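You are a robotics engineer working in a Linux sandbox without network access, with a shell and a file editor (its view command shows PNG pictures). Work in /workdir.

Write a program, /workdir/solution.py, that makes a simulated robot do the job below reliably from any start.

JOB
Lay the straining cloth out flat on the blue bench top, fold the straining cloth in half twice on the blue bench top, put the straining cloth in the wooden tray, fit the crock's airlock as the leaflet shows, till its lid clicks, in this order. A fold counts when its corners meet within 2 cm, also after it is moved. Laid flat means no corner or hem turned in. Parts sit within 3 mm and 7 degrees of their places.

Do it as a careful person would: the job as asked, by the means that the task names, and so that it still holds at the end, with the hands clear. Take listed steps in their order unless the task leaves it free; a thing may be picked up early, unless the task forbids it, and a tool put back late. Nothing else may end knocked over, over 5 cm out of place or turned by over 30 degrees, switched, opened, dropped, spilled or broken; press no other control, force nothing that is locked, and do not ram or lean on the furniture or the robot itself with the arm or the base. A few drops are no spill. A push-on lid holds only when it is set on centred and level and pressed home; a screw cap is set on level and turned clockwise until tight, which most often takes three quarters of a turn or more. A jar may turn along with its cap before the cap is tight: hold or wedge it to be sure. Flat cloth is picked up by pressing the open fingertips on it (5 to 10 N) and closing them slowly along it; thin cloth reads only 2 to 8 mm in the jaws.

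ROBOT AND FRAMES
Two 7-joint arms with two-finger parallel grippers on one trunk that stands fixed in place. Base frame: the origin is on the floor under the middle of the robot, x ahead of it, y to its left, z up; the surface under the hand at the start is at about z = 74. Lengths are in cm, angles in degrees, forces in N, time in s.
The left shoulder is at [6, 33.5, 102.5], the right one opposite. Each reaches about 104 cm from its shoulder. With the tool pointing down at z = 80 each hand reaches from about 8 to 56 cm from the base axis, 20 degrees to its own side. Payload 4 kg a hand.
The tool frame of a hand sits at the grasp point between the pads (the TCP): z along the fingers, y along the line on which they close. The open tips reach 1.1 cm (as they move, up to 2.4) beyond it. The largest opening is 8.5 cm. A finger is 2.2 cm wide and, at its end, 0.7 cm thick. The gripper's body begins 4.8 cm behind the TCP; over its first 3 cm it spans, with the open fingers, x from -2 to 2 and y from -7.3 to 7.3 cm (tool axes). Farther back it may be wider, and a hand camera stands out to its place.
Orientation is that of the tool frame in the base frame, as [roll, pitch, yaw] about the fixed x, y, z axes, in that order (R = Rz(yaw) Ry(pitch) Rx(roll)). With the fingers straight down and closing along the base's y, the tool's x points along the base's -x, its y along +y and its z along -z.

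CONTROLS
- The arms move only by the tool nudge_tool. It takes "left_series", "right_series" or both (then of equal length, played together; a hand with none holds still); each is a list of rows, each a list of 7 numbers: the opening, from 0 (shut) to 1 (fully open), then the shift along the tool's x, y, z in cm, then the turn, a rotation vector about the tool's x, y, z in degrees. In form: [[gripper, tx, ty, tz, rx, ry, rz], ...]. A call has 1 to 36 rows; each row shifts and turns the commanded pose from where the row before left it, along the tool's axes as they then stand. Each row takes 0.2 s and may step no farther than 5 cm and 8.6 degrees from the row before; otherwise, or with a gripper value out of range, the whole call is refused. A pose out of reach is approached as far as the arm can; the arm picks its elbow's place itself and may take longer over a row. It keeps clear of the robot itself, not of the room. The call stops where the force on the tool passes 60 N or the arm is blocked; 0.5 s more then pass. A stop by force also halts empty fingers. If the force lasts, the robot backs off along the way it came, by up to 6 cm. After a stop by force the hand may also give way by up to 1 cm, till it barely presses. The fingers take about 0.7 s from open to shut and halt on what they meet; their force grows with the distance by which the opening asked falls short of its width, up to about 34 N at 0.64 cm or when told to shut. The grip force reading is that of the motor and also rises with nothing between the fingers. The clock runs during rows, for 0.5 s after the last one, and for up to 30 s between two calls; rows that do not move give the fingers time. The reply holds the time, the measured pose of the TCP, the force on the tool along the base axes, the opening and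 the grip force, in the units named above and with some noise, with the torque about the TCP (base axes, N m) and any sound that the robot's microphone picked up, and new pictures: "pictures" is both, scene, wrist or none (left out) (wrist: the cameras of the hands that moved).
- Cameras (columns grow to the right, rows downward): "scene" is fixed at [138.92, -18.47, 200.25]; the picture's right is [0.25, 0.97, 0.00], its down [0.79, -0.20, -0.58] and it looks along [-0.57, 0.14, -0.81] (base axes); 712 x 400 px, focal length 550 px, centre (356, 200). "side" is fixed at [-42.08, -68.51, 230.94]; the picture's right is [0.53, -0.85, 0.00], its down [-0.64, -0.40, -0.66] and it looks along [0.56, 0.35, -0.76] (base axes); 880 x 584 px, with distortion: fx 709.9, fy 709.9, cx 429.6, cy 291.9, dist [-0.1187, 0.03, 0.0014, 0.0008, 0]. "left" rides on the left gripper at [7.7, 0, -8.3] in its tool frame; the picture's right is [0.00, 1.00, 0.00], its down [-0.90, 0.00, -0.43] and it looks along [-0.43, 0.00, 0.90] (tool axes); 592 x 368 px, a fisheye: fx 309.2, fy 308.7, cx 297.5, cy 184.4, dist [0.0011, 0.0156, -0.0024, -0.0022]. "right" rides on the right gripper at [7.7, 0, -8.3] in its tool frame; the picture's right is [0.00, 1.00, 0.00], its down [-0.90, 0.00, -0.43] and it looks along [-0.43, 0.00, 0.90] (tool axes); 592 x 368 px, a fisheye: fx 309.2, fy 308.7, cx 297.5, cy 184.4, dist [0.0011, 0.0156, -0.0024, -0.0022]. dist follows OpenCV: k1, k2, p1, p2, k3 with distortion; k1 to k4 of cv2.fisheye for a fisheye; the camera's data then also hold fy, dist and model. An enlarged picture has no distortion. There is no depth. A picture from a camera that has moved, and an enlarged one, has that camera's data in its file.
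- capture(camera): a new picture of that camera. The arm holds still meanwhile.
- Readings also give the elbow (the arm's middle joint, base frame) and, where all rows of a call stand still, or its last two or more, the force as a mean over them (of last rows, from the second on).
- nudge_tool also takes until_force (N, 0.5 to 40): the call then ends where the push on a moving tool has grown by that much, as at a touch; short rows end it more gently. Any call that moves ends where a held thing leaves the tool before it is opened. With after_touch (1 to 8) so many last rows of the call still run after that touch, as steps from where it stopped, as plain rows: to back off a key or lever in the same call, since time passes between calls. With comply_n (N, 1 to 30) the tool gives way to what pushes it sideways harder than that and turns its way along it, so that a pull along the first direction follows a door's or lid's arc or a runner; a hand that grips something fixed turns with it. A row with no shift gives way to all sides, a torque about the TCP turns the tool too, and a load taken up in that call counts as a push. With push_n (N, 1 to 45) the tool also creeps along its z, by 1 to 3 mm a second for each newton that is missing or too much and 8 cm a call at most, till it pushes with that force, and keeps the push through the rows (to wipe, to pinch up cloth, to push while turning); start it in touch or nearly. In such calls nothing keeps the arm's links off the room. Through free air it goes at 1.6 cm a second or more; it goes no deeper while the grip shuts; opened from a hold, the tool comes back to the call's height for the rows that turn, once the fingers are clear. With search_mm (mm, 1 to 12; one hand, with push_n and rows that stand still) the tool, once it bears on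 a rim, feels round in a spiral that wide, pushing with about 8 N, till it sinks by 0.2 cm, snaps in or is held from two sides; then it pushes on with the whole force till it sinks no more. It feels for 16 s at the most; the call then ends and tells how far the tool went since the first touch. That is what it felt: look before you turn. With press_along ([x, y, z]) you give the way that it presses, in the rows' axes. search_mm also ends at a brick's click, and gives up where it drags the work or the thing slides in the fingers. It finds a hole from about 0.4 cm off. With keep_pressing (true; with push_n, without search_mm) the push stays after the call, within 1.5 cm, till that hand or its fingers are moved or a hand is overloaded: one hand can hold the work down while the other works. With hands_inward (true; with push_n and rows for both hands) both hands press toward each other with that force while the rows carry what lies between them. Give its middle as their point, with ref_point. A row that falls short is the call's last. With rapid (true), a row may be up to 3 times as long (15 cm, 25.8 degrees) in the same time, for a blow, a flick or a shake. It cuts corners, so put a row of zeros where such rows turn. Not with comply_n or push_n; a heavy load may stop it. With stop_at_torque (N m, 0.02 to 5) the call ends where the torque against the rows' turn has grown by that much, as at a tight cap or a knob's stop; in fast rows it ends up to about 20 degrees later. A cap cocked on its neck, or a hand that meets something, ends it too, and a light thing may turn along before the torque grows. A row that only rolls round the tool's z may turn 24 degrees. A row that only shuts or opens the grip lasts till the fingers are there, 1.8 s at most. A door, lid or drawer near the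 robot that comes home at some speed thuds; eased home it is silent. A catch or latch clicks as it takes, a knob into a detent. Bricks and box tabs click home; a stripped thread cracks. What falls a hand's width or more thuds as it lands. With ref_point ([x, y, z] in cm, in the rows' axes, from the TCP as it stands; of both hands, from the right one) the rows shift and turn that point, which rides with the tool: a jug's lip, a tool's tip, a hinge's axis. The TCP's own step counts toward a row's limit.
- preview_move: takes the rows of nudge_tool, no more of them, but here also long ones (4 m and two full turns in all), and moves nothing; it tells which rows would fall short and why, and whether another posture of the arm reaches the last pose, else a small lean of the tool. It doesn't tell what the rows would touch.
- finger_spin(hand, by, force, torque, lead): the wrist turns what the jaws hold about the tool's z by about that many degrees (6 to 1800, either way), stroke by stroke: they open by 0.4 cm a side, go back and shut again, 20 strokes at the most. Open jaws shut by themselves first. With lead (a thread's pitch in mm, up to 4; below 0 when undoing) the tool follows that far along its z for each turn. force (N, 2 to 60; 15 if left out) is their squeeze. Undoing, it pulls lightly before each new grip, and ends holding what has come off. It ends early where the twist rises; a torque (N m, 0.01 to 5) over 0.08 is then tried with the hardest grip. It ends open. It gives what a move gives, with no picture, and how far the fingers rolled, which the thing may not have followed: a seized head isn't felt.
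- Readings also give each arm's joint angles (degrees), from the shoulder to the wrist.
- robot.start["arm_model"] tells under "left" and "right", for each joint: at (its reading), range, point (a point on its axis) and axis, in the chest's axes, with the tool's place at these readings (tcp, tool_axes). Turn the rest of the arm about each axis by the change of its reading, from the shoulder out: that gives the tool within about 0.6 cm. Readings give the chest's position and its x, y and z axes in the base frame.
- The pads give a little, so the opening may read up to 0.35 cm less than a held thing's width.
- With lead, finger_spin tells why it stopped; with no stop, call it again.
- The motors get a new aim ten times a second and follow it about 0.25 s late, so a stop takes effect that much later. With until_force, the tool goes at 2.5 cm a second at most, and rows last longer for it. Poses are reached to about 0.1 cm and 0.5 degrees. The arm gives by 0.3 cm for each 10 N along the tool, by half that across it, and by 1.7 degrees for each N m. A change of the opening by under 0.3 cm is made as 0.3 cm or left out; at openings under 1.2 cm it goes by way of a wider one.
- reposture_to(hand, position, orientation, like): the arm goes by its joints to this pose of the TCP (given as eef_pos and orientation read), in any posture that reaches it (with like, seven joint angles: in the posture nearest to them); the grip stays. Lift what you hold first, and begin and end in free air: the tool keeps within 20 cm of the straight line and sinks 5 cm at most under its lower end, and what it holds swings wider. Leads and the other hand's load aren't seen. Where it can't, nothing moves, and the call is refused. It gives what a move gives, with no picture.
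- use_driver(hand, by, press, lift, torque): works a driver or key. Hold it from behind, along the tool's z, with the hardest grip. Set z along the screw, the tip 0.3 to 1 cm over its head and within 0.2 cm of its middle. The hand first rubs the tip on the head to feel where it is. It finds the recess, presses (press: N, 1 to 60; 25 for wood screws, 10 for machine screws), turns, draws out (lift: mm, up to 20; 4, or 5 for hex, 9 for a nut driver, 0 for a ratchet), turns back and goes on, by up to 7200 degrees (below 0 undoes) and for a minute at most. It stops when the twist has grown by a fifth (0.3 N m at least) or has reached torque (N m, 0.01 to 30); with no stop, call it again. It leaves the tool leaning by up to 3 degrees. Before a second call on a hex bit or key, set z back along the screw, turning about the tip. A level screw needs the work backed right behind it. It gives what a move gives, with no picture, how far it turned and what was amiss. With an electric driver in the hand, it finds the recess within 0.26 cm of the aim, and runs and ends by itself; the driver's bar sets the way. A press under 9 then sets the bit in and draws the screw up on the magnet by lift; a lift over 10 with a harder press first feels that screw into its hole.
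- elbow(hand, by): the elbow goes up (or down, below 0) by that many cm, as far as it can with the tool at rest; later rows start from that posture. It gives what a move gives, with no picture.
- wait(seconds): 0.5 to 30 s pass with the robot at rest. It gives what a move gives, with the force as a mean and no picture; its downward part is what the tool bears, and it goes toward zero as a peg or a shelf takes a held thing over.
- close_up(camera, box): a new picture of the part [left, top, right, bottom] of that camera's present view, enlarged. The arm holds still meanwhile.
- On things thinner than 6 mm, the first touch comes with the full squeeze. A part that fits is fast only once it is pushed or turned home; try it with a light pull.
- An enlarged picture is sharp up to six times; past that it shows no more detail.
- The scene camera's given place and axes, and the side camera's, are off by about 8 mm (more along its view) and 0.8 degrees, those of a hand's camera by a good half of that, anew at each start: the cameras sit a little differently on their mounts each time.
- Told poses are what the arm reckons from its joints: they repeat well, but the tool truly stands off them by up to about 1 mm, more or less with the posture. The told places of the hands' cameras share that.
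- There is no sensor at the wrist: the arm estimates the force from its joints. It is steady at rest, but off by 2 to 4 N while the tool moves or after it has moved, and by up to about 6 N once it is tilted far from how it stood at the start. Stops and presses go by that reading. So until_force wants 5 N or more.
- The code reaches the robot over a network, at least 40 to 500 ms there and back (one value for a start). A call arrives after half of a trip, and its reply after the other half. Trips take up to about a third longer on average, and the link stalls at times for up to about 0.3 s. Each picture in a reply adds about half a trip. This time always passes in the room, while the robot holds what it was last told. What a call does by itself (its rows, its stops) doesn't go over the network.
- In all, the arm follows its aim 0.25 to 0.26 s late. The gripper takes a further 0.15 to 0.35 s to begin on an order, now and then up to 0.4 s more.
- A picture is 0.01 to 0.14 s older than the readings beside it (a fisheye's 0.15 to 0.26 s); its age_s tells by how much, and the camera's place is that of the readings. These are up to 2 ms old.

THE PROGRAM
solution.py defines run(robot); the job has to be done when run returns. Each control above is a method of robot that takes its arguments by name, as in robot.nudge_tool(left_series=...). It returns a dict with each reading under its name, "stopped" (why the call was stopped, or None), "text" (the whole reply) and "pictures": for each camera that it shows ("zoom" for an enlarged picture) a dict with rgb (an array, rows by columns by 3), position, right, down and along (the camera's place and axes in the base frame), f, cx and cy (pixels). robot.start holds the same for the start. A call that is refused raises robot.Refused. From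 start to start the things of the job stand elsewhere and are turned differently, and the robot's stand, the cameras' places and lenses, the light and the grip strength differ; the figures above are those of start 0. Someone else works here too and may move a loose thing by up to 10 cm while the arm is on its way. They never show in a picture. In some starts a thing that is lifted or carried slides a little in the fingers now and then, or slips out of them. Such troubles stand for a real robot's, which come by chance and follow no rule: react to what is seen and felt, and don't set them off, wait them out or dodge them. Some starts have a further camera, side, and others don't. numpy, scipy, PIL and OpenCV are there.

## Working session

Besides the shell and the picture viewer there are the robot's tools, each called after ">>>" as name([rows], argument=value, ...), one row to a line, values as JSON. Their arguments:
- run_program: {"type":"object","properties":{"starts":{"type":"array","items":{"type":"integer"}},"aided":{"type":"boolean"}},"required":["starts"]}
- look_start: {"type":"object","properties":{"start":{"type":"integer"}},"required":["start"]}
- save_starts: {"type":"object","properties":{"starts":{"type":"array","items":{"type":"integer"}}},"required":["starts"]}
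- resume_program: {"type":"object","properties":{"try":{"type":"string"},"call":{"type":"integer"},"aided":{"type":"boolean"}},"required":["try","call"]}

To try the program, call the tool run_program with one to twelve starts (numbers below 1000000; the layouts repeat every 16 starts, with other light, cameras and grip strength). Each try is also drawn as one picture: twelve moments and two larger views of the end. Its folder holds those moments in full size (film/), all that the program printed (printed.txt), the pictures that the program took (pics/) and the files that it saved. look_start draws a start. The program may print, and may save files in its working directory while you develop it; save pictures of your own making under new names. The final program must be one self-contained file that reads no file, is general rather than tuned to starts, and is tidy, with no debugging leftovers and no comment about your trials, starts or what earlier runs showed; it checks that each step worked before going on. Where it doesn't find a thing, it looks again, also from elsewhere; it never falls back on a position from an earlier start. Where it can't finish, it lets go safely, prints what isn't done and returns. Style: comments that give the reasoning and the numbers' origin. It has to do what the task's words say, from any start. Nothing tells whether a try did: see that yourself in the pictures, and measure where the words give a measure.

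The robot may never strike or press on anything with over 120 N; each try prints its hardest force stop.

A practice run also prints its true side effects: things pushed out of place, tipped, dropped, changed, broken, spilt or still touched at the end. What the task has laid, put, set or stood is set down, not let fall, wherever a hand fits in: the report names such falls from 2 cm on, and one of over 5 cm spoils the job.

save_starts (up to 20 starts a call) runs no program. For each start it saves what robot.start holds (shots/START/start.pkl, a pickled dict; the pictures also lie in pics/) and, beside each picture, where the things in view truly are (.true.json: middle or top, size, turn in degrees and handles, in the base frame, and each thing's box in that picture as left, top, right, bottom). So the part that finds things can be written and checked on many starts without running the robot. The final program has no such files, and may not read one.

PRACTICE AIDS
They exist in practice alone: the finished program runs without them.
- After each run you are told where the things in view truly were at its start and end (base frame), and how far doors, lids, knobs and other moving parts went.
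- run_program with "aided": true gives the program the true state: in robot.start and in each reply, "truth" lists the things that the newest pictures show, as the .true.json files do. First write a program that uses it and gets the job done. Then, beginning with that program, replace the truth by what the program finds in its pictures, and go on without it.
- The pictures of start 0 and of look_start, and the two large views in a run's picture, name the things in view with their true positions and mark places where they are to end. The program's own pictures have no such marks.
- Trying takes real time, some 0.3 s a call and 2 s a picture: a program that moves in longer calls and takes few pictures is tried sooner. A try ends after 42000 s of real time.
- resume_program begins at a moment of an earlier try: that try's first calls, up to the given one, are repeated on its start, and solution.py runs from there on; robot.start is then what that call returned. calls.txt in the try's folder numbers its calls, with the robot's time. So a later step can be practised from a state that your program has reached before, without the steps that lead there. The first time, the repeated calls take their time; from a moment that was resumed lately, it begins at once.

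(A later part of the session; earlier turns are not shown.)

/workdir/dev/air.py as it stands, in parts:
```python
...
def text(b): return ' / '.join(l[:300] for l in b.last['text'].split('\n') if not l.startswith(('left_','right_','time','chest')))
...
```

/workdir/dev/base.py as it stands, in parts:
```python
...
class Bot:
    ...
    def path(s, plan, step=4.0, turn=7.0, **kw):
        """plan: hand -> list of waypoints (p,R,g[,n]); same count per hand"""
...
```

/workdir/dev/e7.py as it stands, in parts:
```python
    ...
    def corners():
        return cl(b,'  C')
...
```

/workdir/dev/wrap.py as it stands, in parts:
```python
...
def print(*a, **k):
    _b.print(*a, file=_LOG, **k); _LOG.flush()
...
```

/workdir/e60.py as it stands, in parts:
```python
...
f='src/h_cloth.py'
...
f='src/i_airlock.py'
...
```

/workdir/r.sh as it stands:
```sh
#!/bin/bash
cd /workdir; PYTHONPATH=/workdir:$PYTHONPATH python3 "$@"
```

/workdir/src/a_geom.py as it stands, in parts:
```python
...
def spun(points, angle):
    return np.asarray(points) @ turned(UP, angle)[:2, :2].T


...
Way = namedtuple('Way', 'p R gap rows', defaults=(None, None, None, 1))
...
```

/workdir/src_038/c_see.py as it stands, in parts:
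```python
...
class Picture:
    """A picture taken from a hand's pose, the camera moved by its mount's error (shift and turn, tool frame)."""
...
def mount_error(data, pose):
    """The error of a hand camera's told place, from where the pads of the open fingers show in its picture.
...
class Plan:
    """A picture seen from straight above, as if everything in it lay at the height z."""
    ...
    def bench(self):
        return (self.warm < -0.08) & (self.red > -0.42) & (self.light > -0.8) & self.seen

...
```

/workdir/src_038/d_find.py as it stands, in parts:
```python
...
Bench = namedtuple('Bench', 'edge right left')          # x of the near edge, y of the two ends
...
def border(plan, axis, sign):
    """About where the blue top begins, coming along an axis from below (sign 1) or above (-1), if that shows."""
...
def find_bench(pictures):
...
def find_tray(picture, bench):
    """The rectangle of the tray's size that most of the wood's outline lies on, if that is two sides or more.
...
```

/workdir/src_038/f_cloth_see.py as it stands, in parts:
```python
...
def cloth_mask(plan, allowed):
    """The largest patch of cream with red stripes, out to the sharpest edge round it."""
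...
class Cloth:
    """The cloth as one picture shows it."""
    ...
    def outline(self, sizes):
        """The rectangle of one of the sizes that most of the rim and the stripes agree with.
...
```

View /workdir/v/a.png

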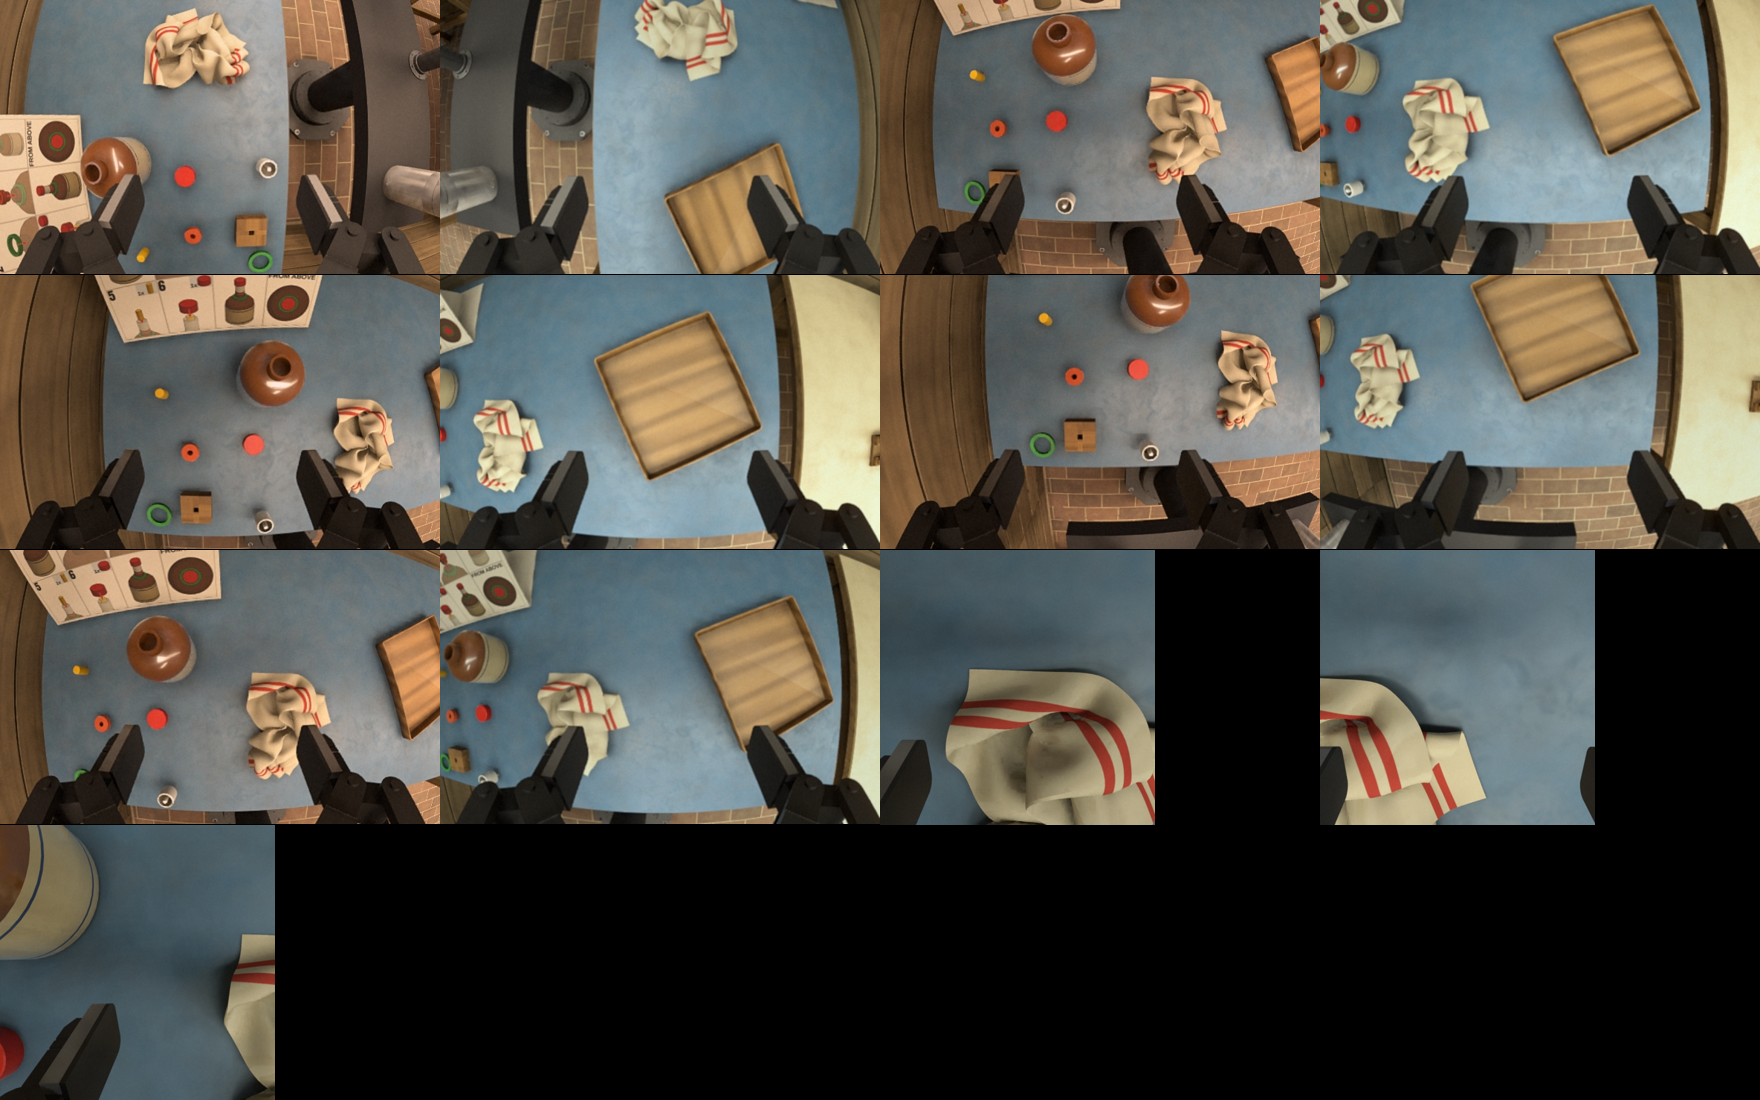

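```bash
cd /workdir; cat > ld.py <<'E'
# load pictures of a run of the final build
import json,glob,numpy as np,cv2,importlib.util,sys,types
from PIL import Image
def load_src(d='src'):
    m=types.ModuleType('S'); src=''.join(l for f in sorted(glob.glob(d+'/*.py')) for l in open(f) if not l.rstrip().endswith('#DEV')); exec(src,m.__dict__); return m
def pic(S,path,gap=8.52):
    d=json.load(open(path+'.json')); d['rgb']=np.array(Image.open(path+'.png').convert('RGB'))
    A=np.c_[d['right'],d['down'],d['along']]
    t=np.radians(S.CAMERA_TILT); T=np.c_[[0,1,0],[-np.cos(t),0,-np.sin(t)],[-np.sin(t),0,np.cos(t)]]
    R=A@T.T; u,_,v=np.linalg.svd(R); R=u@v
    return d,S.Way(np.array(d['position'])-R@S.CAMERA,R,gap)
def survey_pics(S,folder,hand,n=None):
    fs=sorted(glob.glob(folder+'/pics/*_%s.png'%hand)); zoom=sorted(glob.glob(folder+'/pics/*_zoom.png'))[0]
    fs=[f[:-4] for f in fs if f<zoom][:n and n+1]
    P=[pic(S,f) for f in fs]; mean=np.mean([d['rgb'] for d,_ in P],0)
    e=S.mount_error(dict(P[-1][0],rgb=mean),P[-1][1])
    return [S.Picture(d,p,e) for d,p in P][1:]
E
cat > t60.py <<'E'
from ld import *
S=load_src(); np.set_printoptions(precision=2,suppress=True)
rows=[]
for hand in ('left','right'):
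    P=survey_pics(S,'runs/038_start410',hand); row=[]
    for p in P:
        plan=S.Plan(p,p.position,np.array([32,55]),density=4)
        light=np.log(cv2.GaussianBlur(plan.rgb.astype(np.float32),(0,0),0.8)+3); r=light[...,:1]-light[...,[2,1]]
        x,y=np.moveaxis(plan.points,-1,0); on=(x>38)&(x<80)&(abs(y)<62)&plan.seen
        print(hand,p.position,S.border(plan,0,1),S.border(plan,1,-1),'blue share %.2f'%((r[...,0]<-0.12)&plan.seen).mean(),'ratio pct',np.percentile(r[...,0][on],[5,25,50,70]),np.percentile(r[...,1][on],[5,25,50,70]))
        im=plan.rgb.copy(); im[plan.bench()]=im[plan.bench()]*0.5+np.array([0,127,0]); row.append(im[::-1,::-1])
    rows.append(np.hstack(row)); print([S.find_bench(P[:k]) for k in range(2,6)])
Image.fromarray(np.vstack(rows)).resize((1760,410)).save('v/a.png')
E
./r.sh t60.py
```

```text
left [ 51.91  21.18 122.06] 67.16007721523894 21.180016921888836 blue share 0.03 ratio pct [-0.12 -0.08 -0.01  0.05] [-0.1  -0.07 -0.02  0.02]
left [ 57.59  20.36 122.13] 37.59235966938495 62.85961663846622 blue share 0.09 ratio pct [-0.13 -0.09 -0.03  0.03] [-0.11 -0.07 -0.03  0.01]
left [ 65.74  36.02 122.06] 70.5646983746781 17.695596345267933 blue share 0.05 ratio pct [-0.11 -0.06  0.    0.06] [-0.09 -0.06 -0.01  0.02]
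left [ 59.76  36.93 122.12] 66.75617484467543 16.355621336439366 blue share 0.04 ratio pct [-0.12 -0.07 -0.01  0.05] [-0.1  -0.06 -0.02  0.02]
left [ 65.67  16.01 122.08] 37.41986323937239 63.009398710920095 blue share 0.10 ratio pct [-0.13 -0.08 -0.02  0.05] [-0.1  -0.06 -0.02  0.02]
[Bench(edge=np.float64(52.376218442311945), right=np.float64(-62.74038336153377), left=np.float64(62.85961663846622)), Bench(edge=np.float64(67.16007721523894), right=np.float64(-62.74038336153377), left=np.float64(62.85961663846622)), Bench(edge=np.float64(66.95812602995719), right=np.float64(-62.74038336153377), left=np.float64(62.85961663846622)), Bench(edge=np.float64(66.75617484467543), right=np.float64(-62.5906012890799), left=np.float64(63.009398710920095))]
right [ 51.64 -21.33 121.46] 37.38627466134201 -2.963368321485643 blue share 0.27 ratio pct [-0.34 -0.26 -0.19  0.23] [-0.25 -0.19 -0.14  0.03]
right [ 57.57 -19.92 121.42] 37.32257831509495 29.82529430275659 blue share 0.45 ratio pct [-0.35 -0.3  -0.19  0.25] [-0.26 -0.22 -0.14  0.04]
right [ 65.71 -35.63 121.41] 37.2138648455398 16.62367839598585 blue share 0.44 ratio pct [-0.35 -0.28 -0.2   0.28] [-0.25 -0.21 -0.15  0.06]
right [ 59.58 -36.62 121.45] 37.3284605851794 None blue share 0.34 ratio pct [-0.35 -0.3  -0.2   0.22] [-0.26 -0.22 -0.15  0.03]
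right [ 65.71 -15.59 121.4 ] 37.21218653530353 37.91392217427479 blue share 0.52 ratio pct [-0.35 -0.29 -0.2   0.27] [-0.25 -0.21 -0.15  0.05]
[Bench(edge=np.float64(37.35442648821848), right=np.float64(-95.7747056972434), left=np.float64(29.82529430275659)), Bench(edge=np.float64(37.32257831509495), right=np.float64(-95.7747056972434), left=np.float64(29.82529430275659)), Bench(edge=np.float64(37.32551945013718), right=np.float64(-95.7747056972434), left=np.float64(29.82529430275659)), Bench(edge=np.float64(37.32257831509495), right=np.float64(-87.6860778257252), left=np.float64(37.91392217427479))]
```

View /workdir/v/a.png

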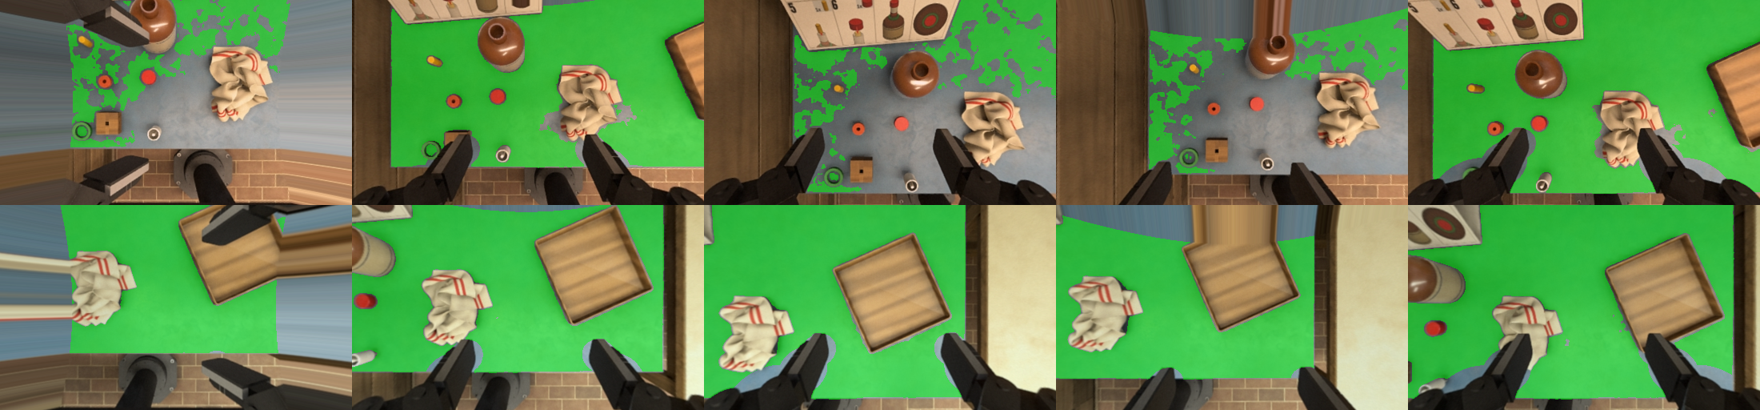

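```bash
cd /workdir; cat > t61.py <<'E'
from ld import *
import os,re
S=load_src(); np.set_printoptions(precision=2,suppress=True,linewidth=200)
seen=set(); out=[]
for f in sorted(glob.glob('runs/03[0-8]_*/pics')+glob.glob('runs/02[2-9]_*/pics')+glob.glob('shots/*/pics'),reverse=True):
    st=int(re.search(r'(\d+)/pics',f).group(1))
    if st in seen or not os.path.exists(f+'/000_left.png'): continue
    seen.add(st)
    for h in ('left','right'):
        d,p=pic(S,f+'/000_'+h)
        if abs(p.p[2]-109)>6: continue
        l=np.log(cv2.GaussianBlur(d['rgb'].astype(np.float32),(0,0),2)+3); r=(l[...,:1]-l[...,[2,1]]).reshape(-1,2)
        bright=l.max(2).ravel()>np.log(60)
        q=np.percentile(r[bright,0],[5,15,25]); sel=bright&(r[:,0]<q[2])
        out.append((np.median(r[sel,0]),np.median(r[sel,1]),st,h,q,np.median(l.max(2).ravel()[sel])))
out.sort(key=lambda o:o[0]); print(len(out))
for o in out[:6]+out[len(out)//2:len(out)//2+2]+out[-12:]: print('%.2f %.2f'%o[:2],*o[2:5],'%.0f'%np.exp(o[5]))
a=np.array([o[:2] for o in out]); print(a.mean(0),a.std(0))
E
./r.sh t61.py; ls runs/038_start400/pics | wc -l; grep -n -E "close_up|capture" runs/038_start400/calls.txt | awk '{printf "%s:%s ", $2, $4}' | cut -c1-1500
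```

```text
104
-0.50 -0.30 401 right [-0.52 -0.5  -0.47] 141
-0.47 -0.30 311 right [-0.49 -0.46 -0.44] 151
-0.45 -0.27 401 left [-0.47 -0.44 -0.41] 194
-0.45 -0.30 215 left [-0.47 -0.44 -0.4 ] 137
-0.44 -0.29 212 right [-0.46 -0.43 -0.4 ] 195
-0.44 -0.28 212 left [-0.46 -0.43 -0.4 ] 210
-0.32 -0.21 400 left [-0.35 -0.32 -0.28] 147
-0.32 -0.23 327 right [-0.35 -0.32 -0.28] 178
-0.24 -0.17 0 right [-0.27 -0.23 -0.19] 112
-0.24 -0.19 214 right [-0.26 -0.23 -0.2 ] 154
-0.23 -0.17 411 right [-0.25 -0.23 -0.21] 166
-0.23 -0.16 9 left [-0.24 -0.22 -0.2 ] 176
-0.23 -0.15 9 right [-0.25 -0.22 -0.2 ] 169
-0.22 -0.16 404 left [-0.25 -0.22 -0.19] 137
-0.22 -0.17 12 left [-0.24 -0.21 -0.18] 183
-0.21 -0.14 216 left [-0.24 -0.21 -0.18] 172
-0.21 -0.19 223 right [-0.24 -0.2  -0.17] 135
-0.20 -0.16 314 right [-0.23 -0.2  -0.17] 145
-0.18 -0.17 218 left [-0.2  -0.18 -0.15] 120
-0.09 -0.08 410 left [-0.12 -0.09 -0.06] 133
[-0.32 -0.21] [0.07 0.04]
144
3.5:capture 3.9:capture 7.6:capture 8.0:capture 12.4:close_up 15.9:capture 32.5:capture 36.4:close_up 74.7:close_up 91.7:close_up 148.1:close_up 185.7:close_up 202.2:close_up 257.4:close_up 273.4:close_up 309.4:capture 309.7:capture 325.3:close_up 334.9:capture 338.7:close_up 384.4:close_up 430.7:close_up 446.5:close_up 501.6:close_up 538.1:close_up 555.2:close_up 608.4:close_up 625.4:close_up 661.4:capture 661.8:capture 678.5:close_up 703.6:close_up 720.3:close_up 752.1:capture 773.9:close_up 793.5:close_up 809.6:close_up 813.9:capture 832.1:capture 886.9:capture 887.4:close_up 905.6:capture 906.1:close_up 907.7:capture 925.6:capture 932.4:capture 934.9:capture 940.0:close_up 952.7:close_up 953.2:close_up 962.5:close_up 966.5:close_up 976.8:close_up 977.1:close_up 991.6:close_up 1002.2:close_up 1006.9:close_up 1018.0:close_up 1018.6:close_up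 1034.6:close_up 1038.3:close_up 1048.2:close_up 1048.7:close_up 1058.7:close_up 1062.8:close_up 1073.6:close_up 1074.0:close_up 1088.0:close_up 
```

View /workdir/runs/038_start400/film.png

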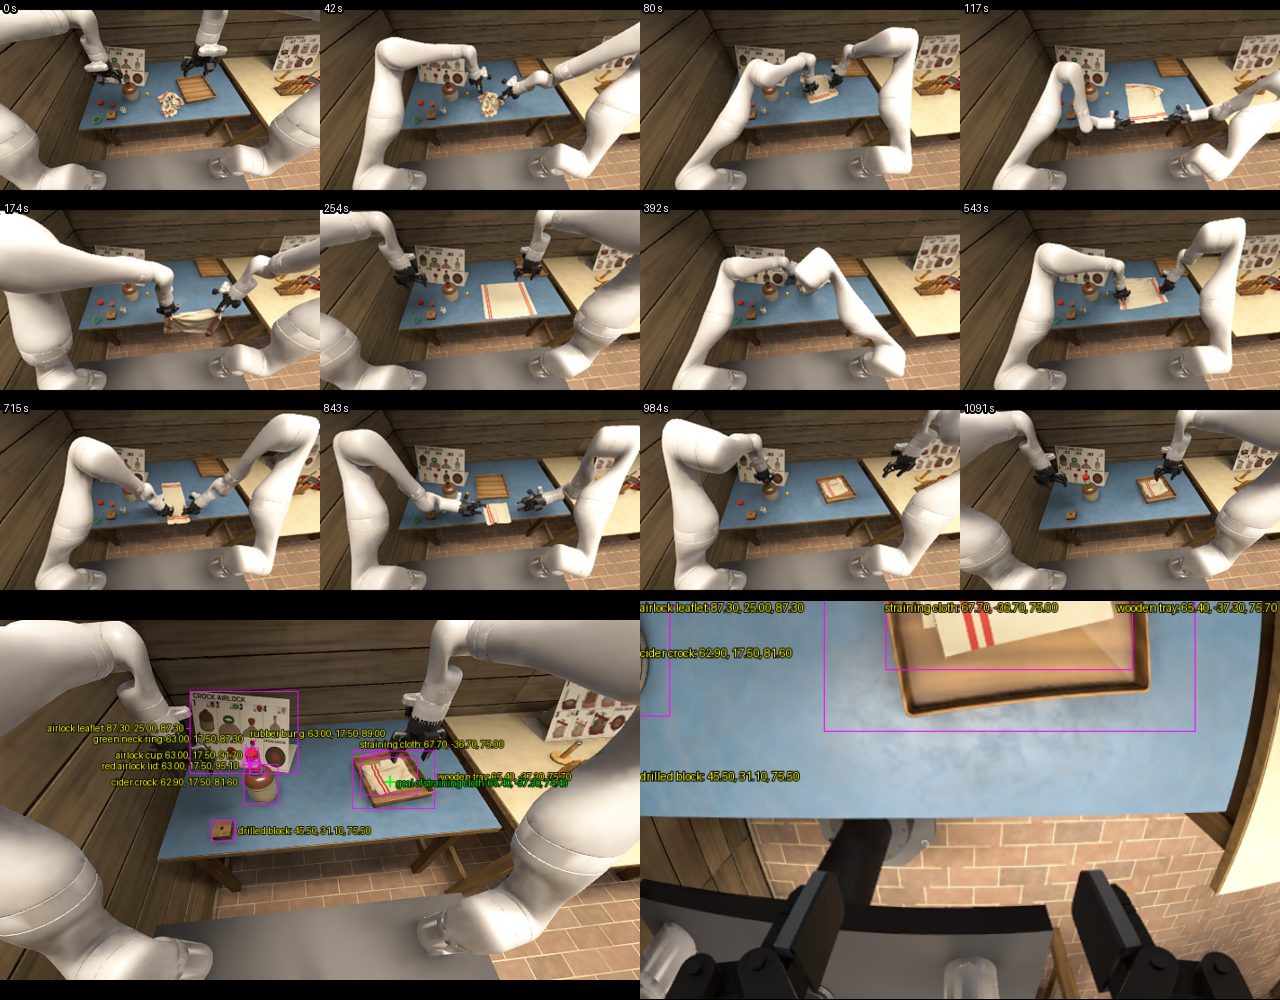

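```bash
cd /workdir; cat > t62.py <<'E'
import sys,glob,re
from PIL import Image,ImageDraw
run=sys.argv[1]; t0,t1=map(float,sys.argv[2:4]); cols=int(sys.argv[4]); W=int(sys.argv[5])
calls=[l.split() for l in open('runs/%s/calls.txt'%run) if 'capture' in l or 'close_up' in l]
fs=[f for f in sorted(glob.glob('runs/%s/pics/*.png'%run)) if '/000_' not in f]
assert len(fs)==len(calls),(len(fs),len(calls))
sel=[(f,c) for f,c in zip(fs,calls) if t0<=float(c[1])<=t1]
M=Image.new('RGB',(cols*W,(len(sel)+cols-1)//cols*W))
for i,(f,c) in enumerate(sel):
    im=Image.open(f).convert('RGB'); k=W/max(im.size); im=im.resize((int(im.size[0]*k),int(im.size[1]*k)),Image.LANCZOS)
    ImageDraw.Draw(im).text((4,4),'%s #%s %s'%(f[-13:-4],c[0],c[1]),fill=(255,255,0)); M.paste(im,(i%cols*W,i//cols*W)); print(f[-13:],c[:2],end='; ')
M.save('v/a.png')
E
python3 t62.py 038_start400 600 907 4 460
```

```text
/282_zoom.png ['236', '608.4']; /288_zoom.png ['242', '625.4']; /307_left.png ['260', '661.4']; 308_right.png ['261', '661.8']; /315_zoom.png ['267', '678.5']; /322_zoom.png ['274', '703.6']; /329_zoom.png ['280', '720.3']; /345_left.png ['296', '752.1']; /353_zoom.png ['303', '773.9']; /359_zoom.png ['309', '793.5']; /366_zoom.png ['315', '809.6']; 368_right.png ['317', '813.9']; 375_right.png ['324', '832.1']; 400_right.png ['348', '886.9']; /401_zoom.png ['349', '887.4']; 411_right.png ['358', '905.6']; /412_zoom.png ['359', '906.1']; 
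```

View /workdir/v/a.png

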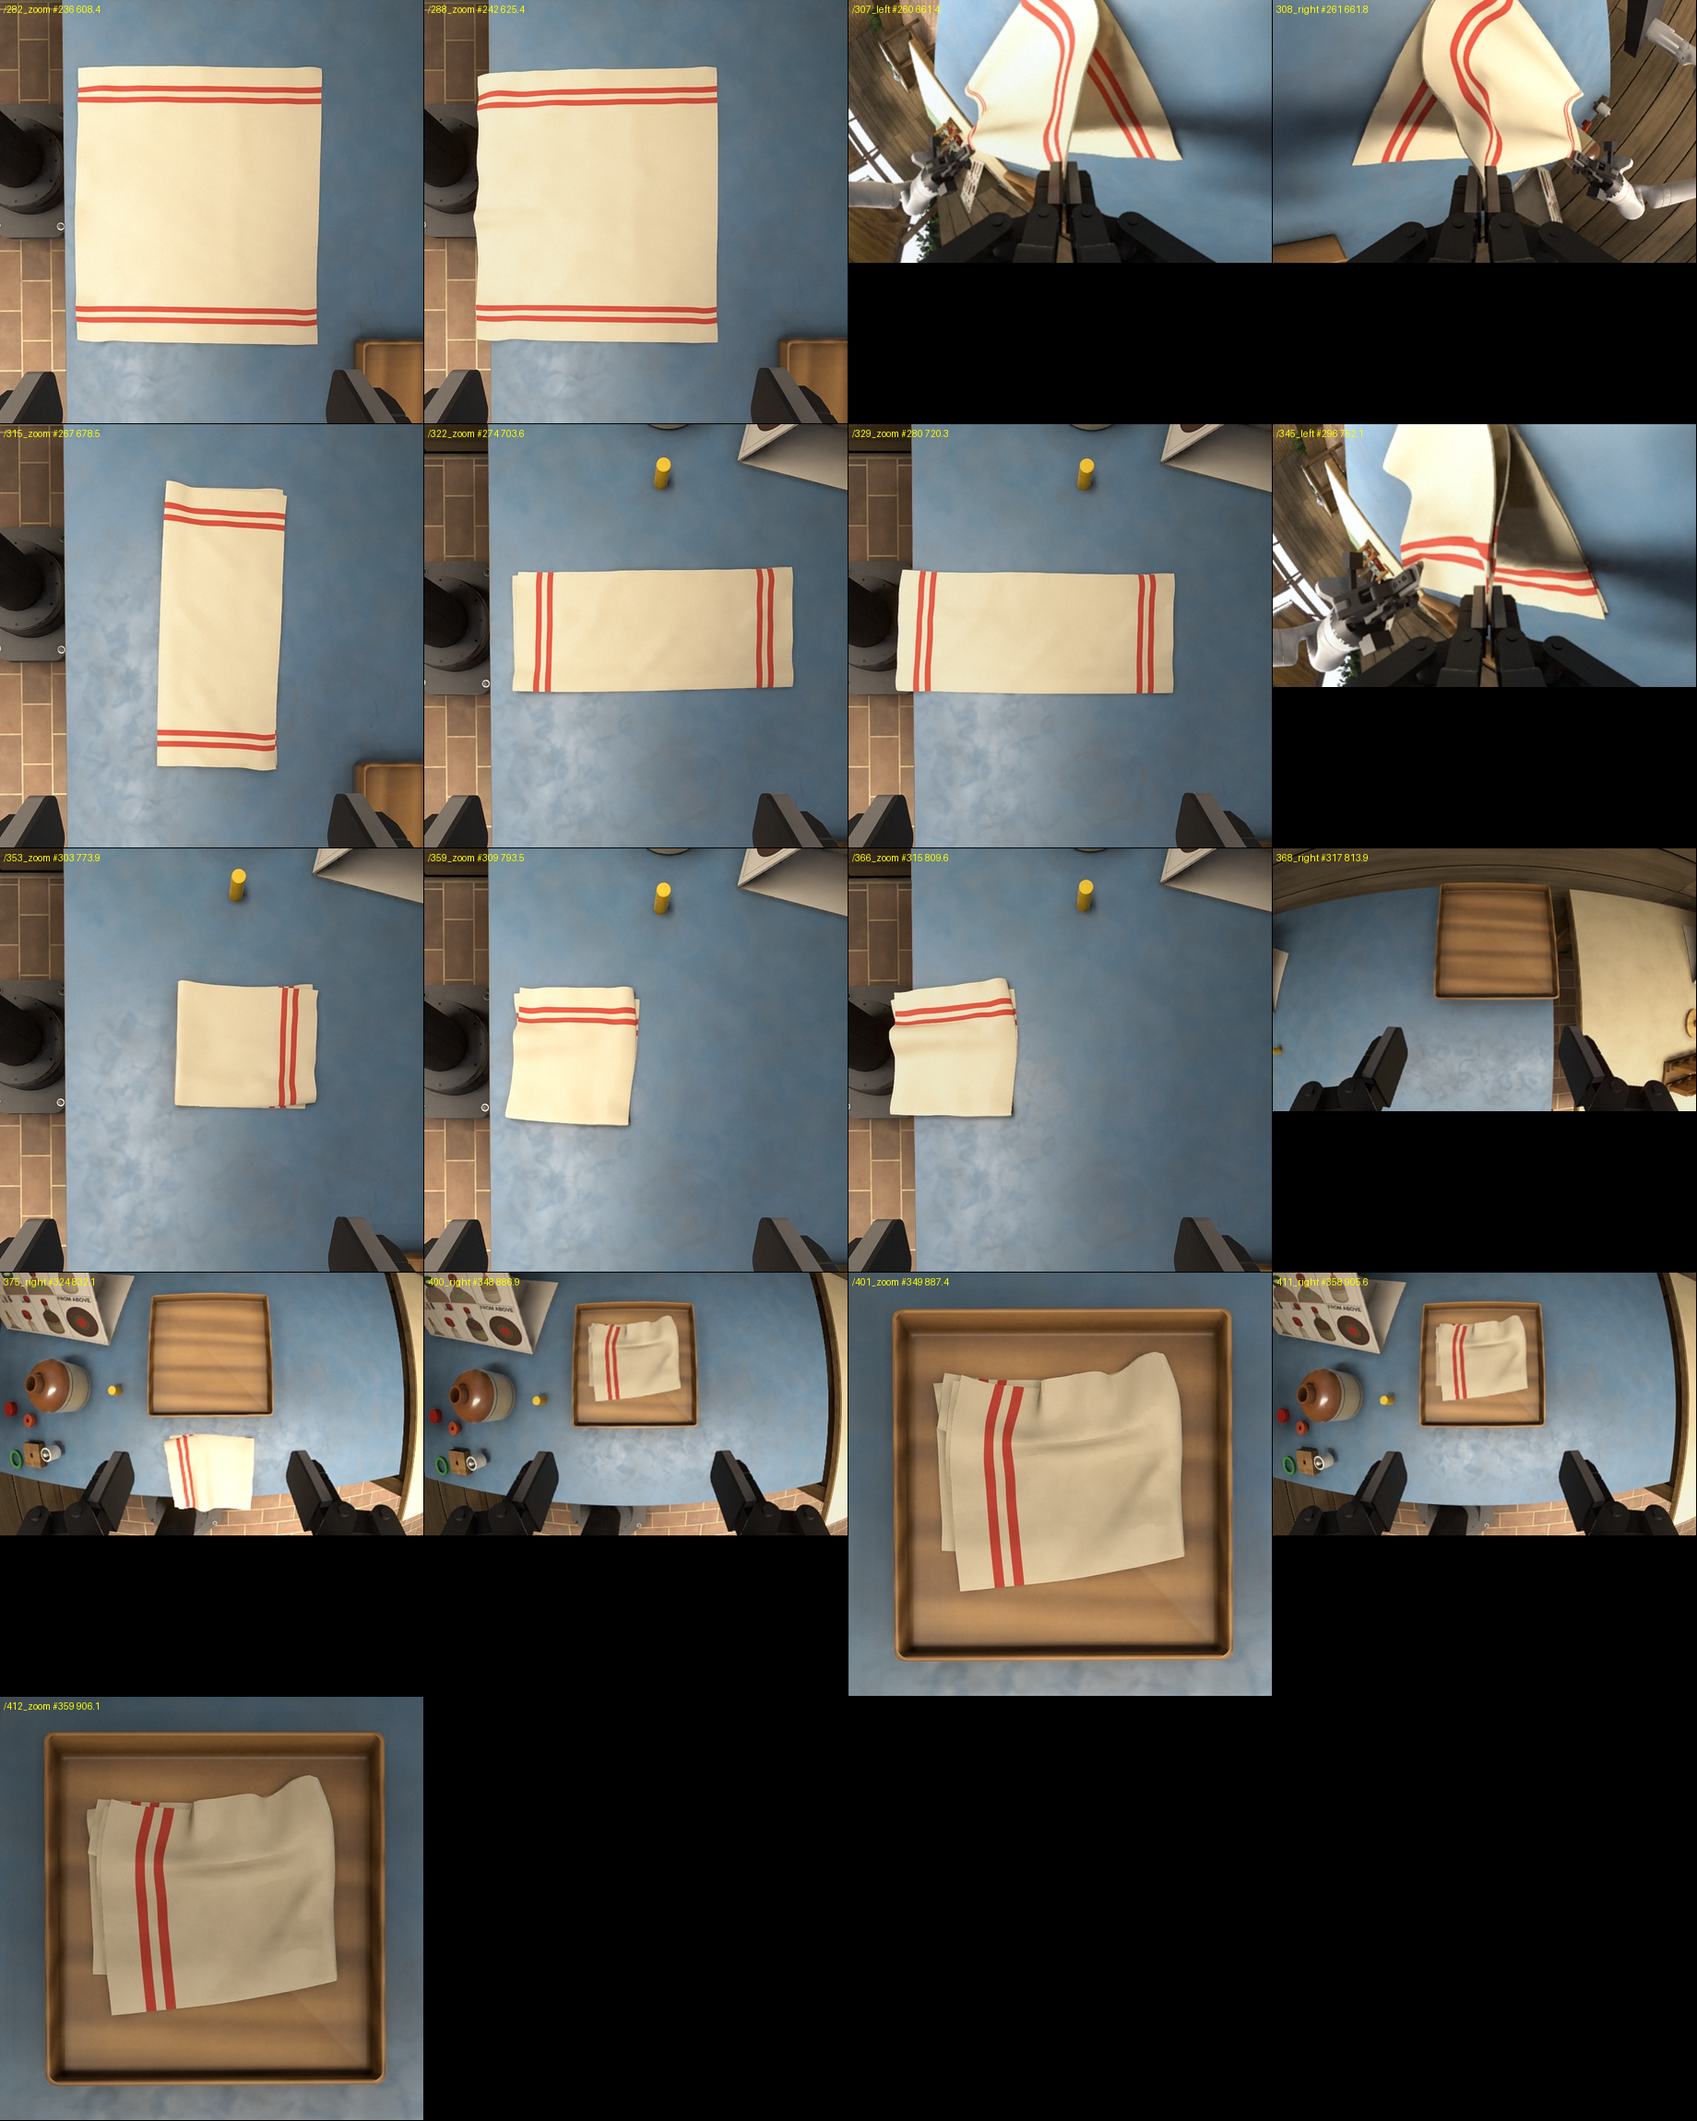

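```bash
cd /workdir; cat > tr.py <<'E'
# in-tray cases: last tray zoom of each run with the true spread
from ld import *
import re,os,pickle
known={208:1.14,209:.9,210:1.67,212:2.45,214:.86,215:1.6,216:.8,217:1.0,218:1.35,221:1.45,222:1.25,223:1.25,127:.9,124:1.15,126:1.9,119:.8,112:3.9,115:1.8,122:1.3,123:1.0,125:1.4,117:1.05,121:1.0,
400:2.33,401:1.3,402:.79,403:.94,404:.99,405:.9,406:.71,407:1.08,408:1.1,409:1.16,411:.91}
def cases(S):
    out=[]
    for d in sorted(glob.glob('runs/03[0-8]_start*')+glob.glob('runs/02[29]_start*')):
        st=int(re.search(r'start(\d+)',d).group(1)); sp=known.get(st); T=None
        if os.path.exists(d+'/log.txt'):
            end=[l for l in open(d+'/log.txt') if l.startswith('CLOTH END')]
            m=end and 'set()' in end[0] and re.search(r"'own_corners': (\[\[.*?\]\])",end[0])
            if m: T=np.array(eval(m.group(1))); sp=np.linalg.norm(T[:,None]-T[None],axis=-1).max()
        if sp is None or not os.path.exists(d+'/pics/000_right.png'): continue
        fs=sorted(f[:-4] for f in glob.glob(d+'/pics/*.png'))
        pairs=[(a,b) for a,b in zip(fs,fs[1:]) if a.endswith('_right') and b.endswith('_zoom') and int(b[-8:-5])-int(a[-9:-6])==1 and json.load(open(a+'.json'))['position']==json.load(open(b+'.json'))['position']]
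        if not pairs: continue
        try: e=survey_err(S,d)
        except Exception as x: print(d,x); continue
        a,b=pairs[-1]; da,pose=pic(S,a); db=pic(S,b)[0]
        out.append(dict(run=d[5:],sp=sp,T=T,whole=(da,tuple(pose)),zoom=db,err=e))
    return out
def survey_err(S,d,hand='right'):
    fs=sorted(glob.glob(d+'/pics/*_%s.png'%hand))[:3]; P=[pic(S,f[:-4]) for f in fs]
    return S.mount_error(dict(P[-1][0],rgb=np.mean([x['rgb'] for x,_ in P],0)),P[-1][1])
if __name__=='__main__':
    S=load_src(); C=cases(S)
    for c in C:
        pose=S.Way(*c['whole'][1]); w=S.Picture(c['whole'][0],pose,c['err'])
        t=S.find_tray(w,S.Bench(20,-200,100)); c['tray']=t and tuple(t)
    pickle.dump(C,open('v/tray.pkl','wb')); print(len(C),[(c['run'],round(c['sp'],1),bool(c['tray'])) for c in C])
E
time ./r.sh tr.py
```

```text
7 [('032_start209', 0.9, True), ('032_start210', 1.7, True), ('032_start216', 0.8, True), ('032_start223', 1.2, True), ('038_start403', 0.9, True), ('038_start408', 1.1, True), ('038_start409', 1.2, True)]
real	0m4.175s
user	0m3.742s
sys	0m0.545s
```

```bash
cd /workdir; cat runs/038_start400/pics/411_right.json; echo; cat runs/038_start400/pics/412_zoom.json; echo; sed -i "s/json.load(open(a+'.json'))\['position'\]==json.load(open(b+'.json'))\['position'\]/np.allclose(json.load(open(a+'.json'))['position'],json.load(open(b+'.json'))['position'],atol=0.2)/" tr.py; time ./r.sh tr.py
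```

```text
{"position": [60.63, -16.76, 122.23], "right": [0.0014, -1.0, 0.0037], "down": [-1.0, -0.0014, 0.0015], "along": [-0.0015, -0.0037, -1.0], "f": 309.2, "cx": 297.5, "cy": 184.4, "fy": 308.7, "dist": [0.0011, 0.0156, -0.0024, -0.0022], "model": "fisheye", "age_s": 0.184}
{"position": [60.63, -16.75, 122.22], "right": [0.0014, -1.0, 0.0039], "down": [-1.0, -0.0014, 0.0017], "along": [-0.0017, -0.0039, -1.0], "f": 810.4, "cx": 313.4, "cy": 456.9, "age_s": 0.187}
23 [('032_start208', 1.1, True), ('032_start209', 0.9, True), ('032_start210', 1.7, True), ('032_start212', 2.5, True), ('032_start214', 0.9, True), ('032_start215', 1.6, True), ('032_start216', 0.8, True), ('032_start217', 1.0, True), ('032_start218', 1.4, True), ('032_start221', 1.4, True), ('032_start222', 1.2, True), ('032_start223', 1.2, True), ('038_start400', 2.3, True), ('038_start401', 1.3, True), ('038_start402', 0.8, True), ('038_start403', 0.9, True), ('038_start404', 1.0, True), ('038_start405', 0.9, True), ('038_start406', 0.7, True), ('038_start407', 1.1, True), ('038_start408', 1.1, True), ('038_start409', 1.2, True), ('038_start411', 0.9, True)]
real	0m11.372s
user	0m10.218s
sys	0m1.329s
```

```bash
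cd /workdir; sed -i "s/'set()' in end\[0\]/'put it in' not in end[0]/" tr.py; ls -d runs/02[2-9]_* runs/03[0-6]_* | sed 's/_start.*//' | uniq -c | tr '\n' ' '; ./r.sh tr.py; cat > t63.py <<'E'
from ld import *
import pickle
S=load_src(); C=sorted(pickle.load(open('v/tray.pkl','rb')),key=lambda c:-c['sp'])
def cloth_of(c):
    pose=S.Way(*c['whole'][1]); centre,angle,_=c['tray']
    plan=S.Plan(S.Picture(c['zoom'],pose,c['err']),centre,16,S.TRAY_FLOOR+0.6)
    mask=S.cloth_mask(plan,abs(S.spun(plan.points-centre,-angle)).max(2)<S.TRAY_SIDE/2)
    return S.Cloth(plan,mask)
if __name__=='__main__':
    T=[]
    for c in C[:30]:
        cl=cloth_of(c); o=cl.outline([(19.5,17.2),(17.2,19.5)]); k=o.corners[3]
        P=S.Plan(cl.plan.picture,k-(3,3),6,cl.plan.z,25); im=P.rgb.copy()
        im=np.clip((im.astype(float)-60)*255/(np.percentile(im,99)-60),0,255).astype(np.uint8)
        cv2.circle(im,tuple(((k-P.origin)*25).astype(int)[::-1].tolist()),3,(0,255,0),-1)
        im=np.ascontiguousarray(im[::-1,::-1]); cv2.putText(im,'%s %.1f'%(c['run'].replace('_start',' '),c['sp']),(4,290),0,0.55,(0,0,255),2); T.append(im)
    while len(T)%6: T.append(T[0]*0)
    Image.fromarray(np.vstack([np.hstack(T[i:i+6]) for i in range(0,len(T),6)])).save('v/a.png')
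E
./r.sh t63.py
```

```text
     12 runs/022       1 runs/023       1 runs/024       1 runs/025       1 runs/026       1 runs/027       1 runs/028      12 runs/029       1 runs/030      12 runs/031      12 runs/032       1 runs/033       1 runs/034       1 runs/035       1 runs/036 33 [('032_start208', 1.1, True), ('032_start209', 0.9, True), ('032_start210', 1.7, True), ('032_start212', 2.5, True), ('032_start214', 0.9, True), ('032_start215', 1.6, True), ('032_start216', 0.8, True), ('032_start217', 1.0, True), ('032_start218', 1.4, True), ('032_start221', 1.4, True), ('032_start222', 1.2, True), ('032_start223', 1.2, True), ('037_start304', np.float64(1.1), True), ('037_start306', np.float64(1.2), True), ('037_start307', np.float64(0.5), True), ('037_start308', np.float64(1.6), True), ('037_start314', np.float64(1.1), True), ('037_start315', np.float64(1.0), True), ('037_start316', np.float64(0.9), True), ('037_start317', np.float64(0.5), True), ('037_start322', np.float64(0.6), True), ('037_start327', np.float64(1.2), True), ('038_start400', 2.3, True), ('038_start401', 1.3, True), ('038_start402', 0.8, True), ('038_start403', 0.9, True), ('038_start404', 1.0, True), ('038_start405', 0.9, True), ('038_start406', 0.7, True), ('038_start407', 1.1, True), ('038_start408', 1.1, True), ('038_start409', 1.2, True), ('038_start411', 0.9, True)]
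```

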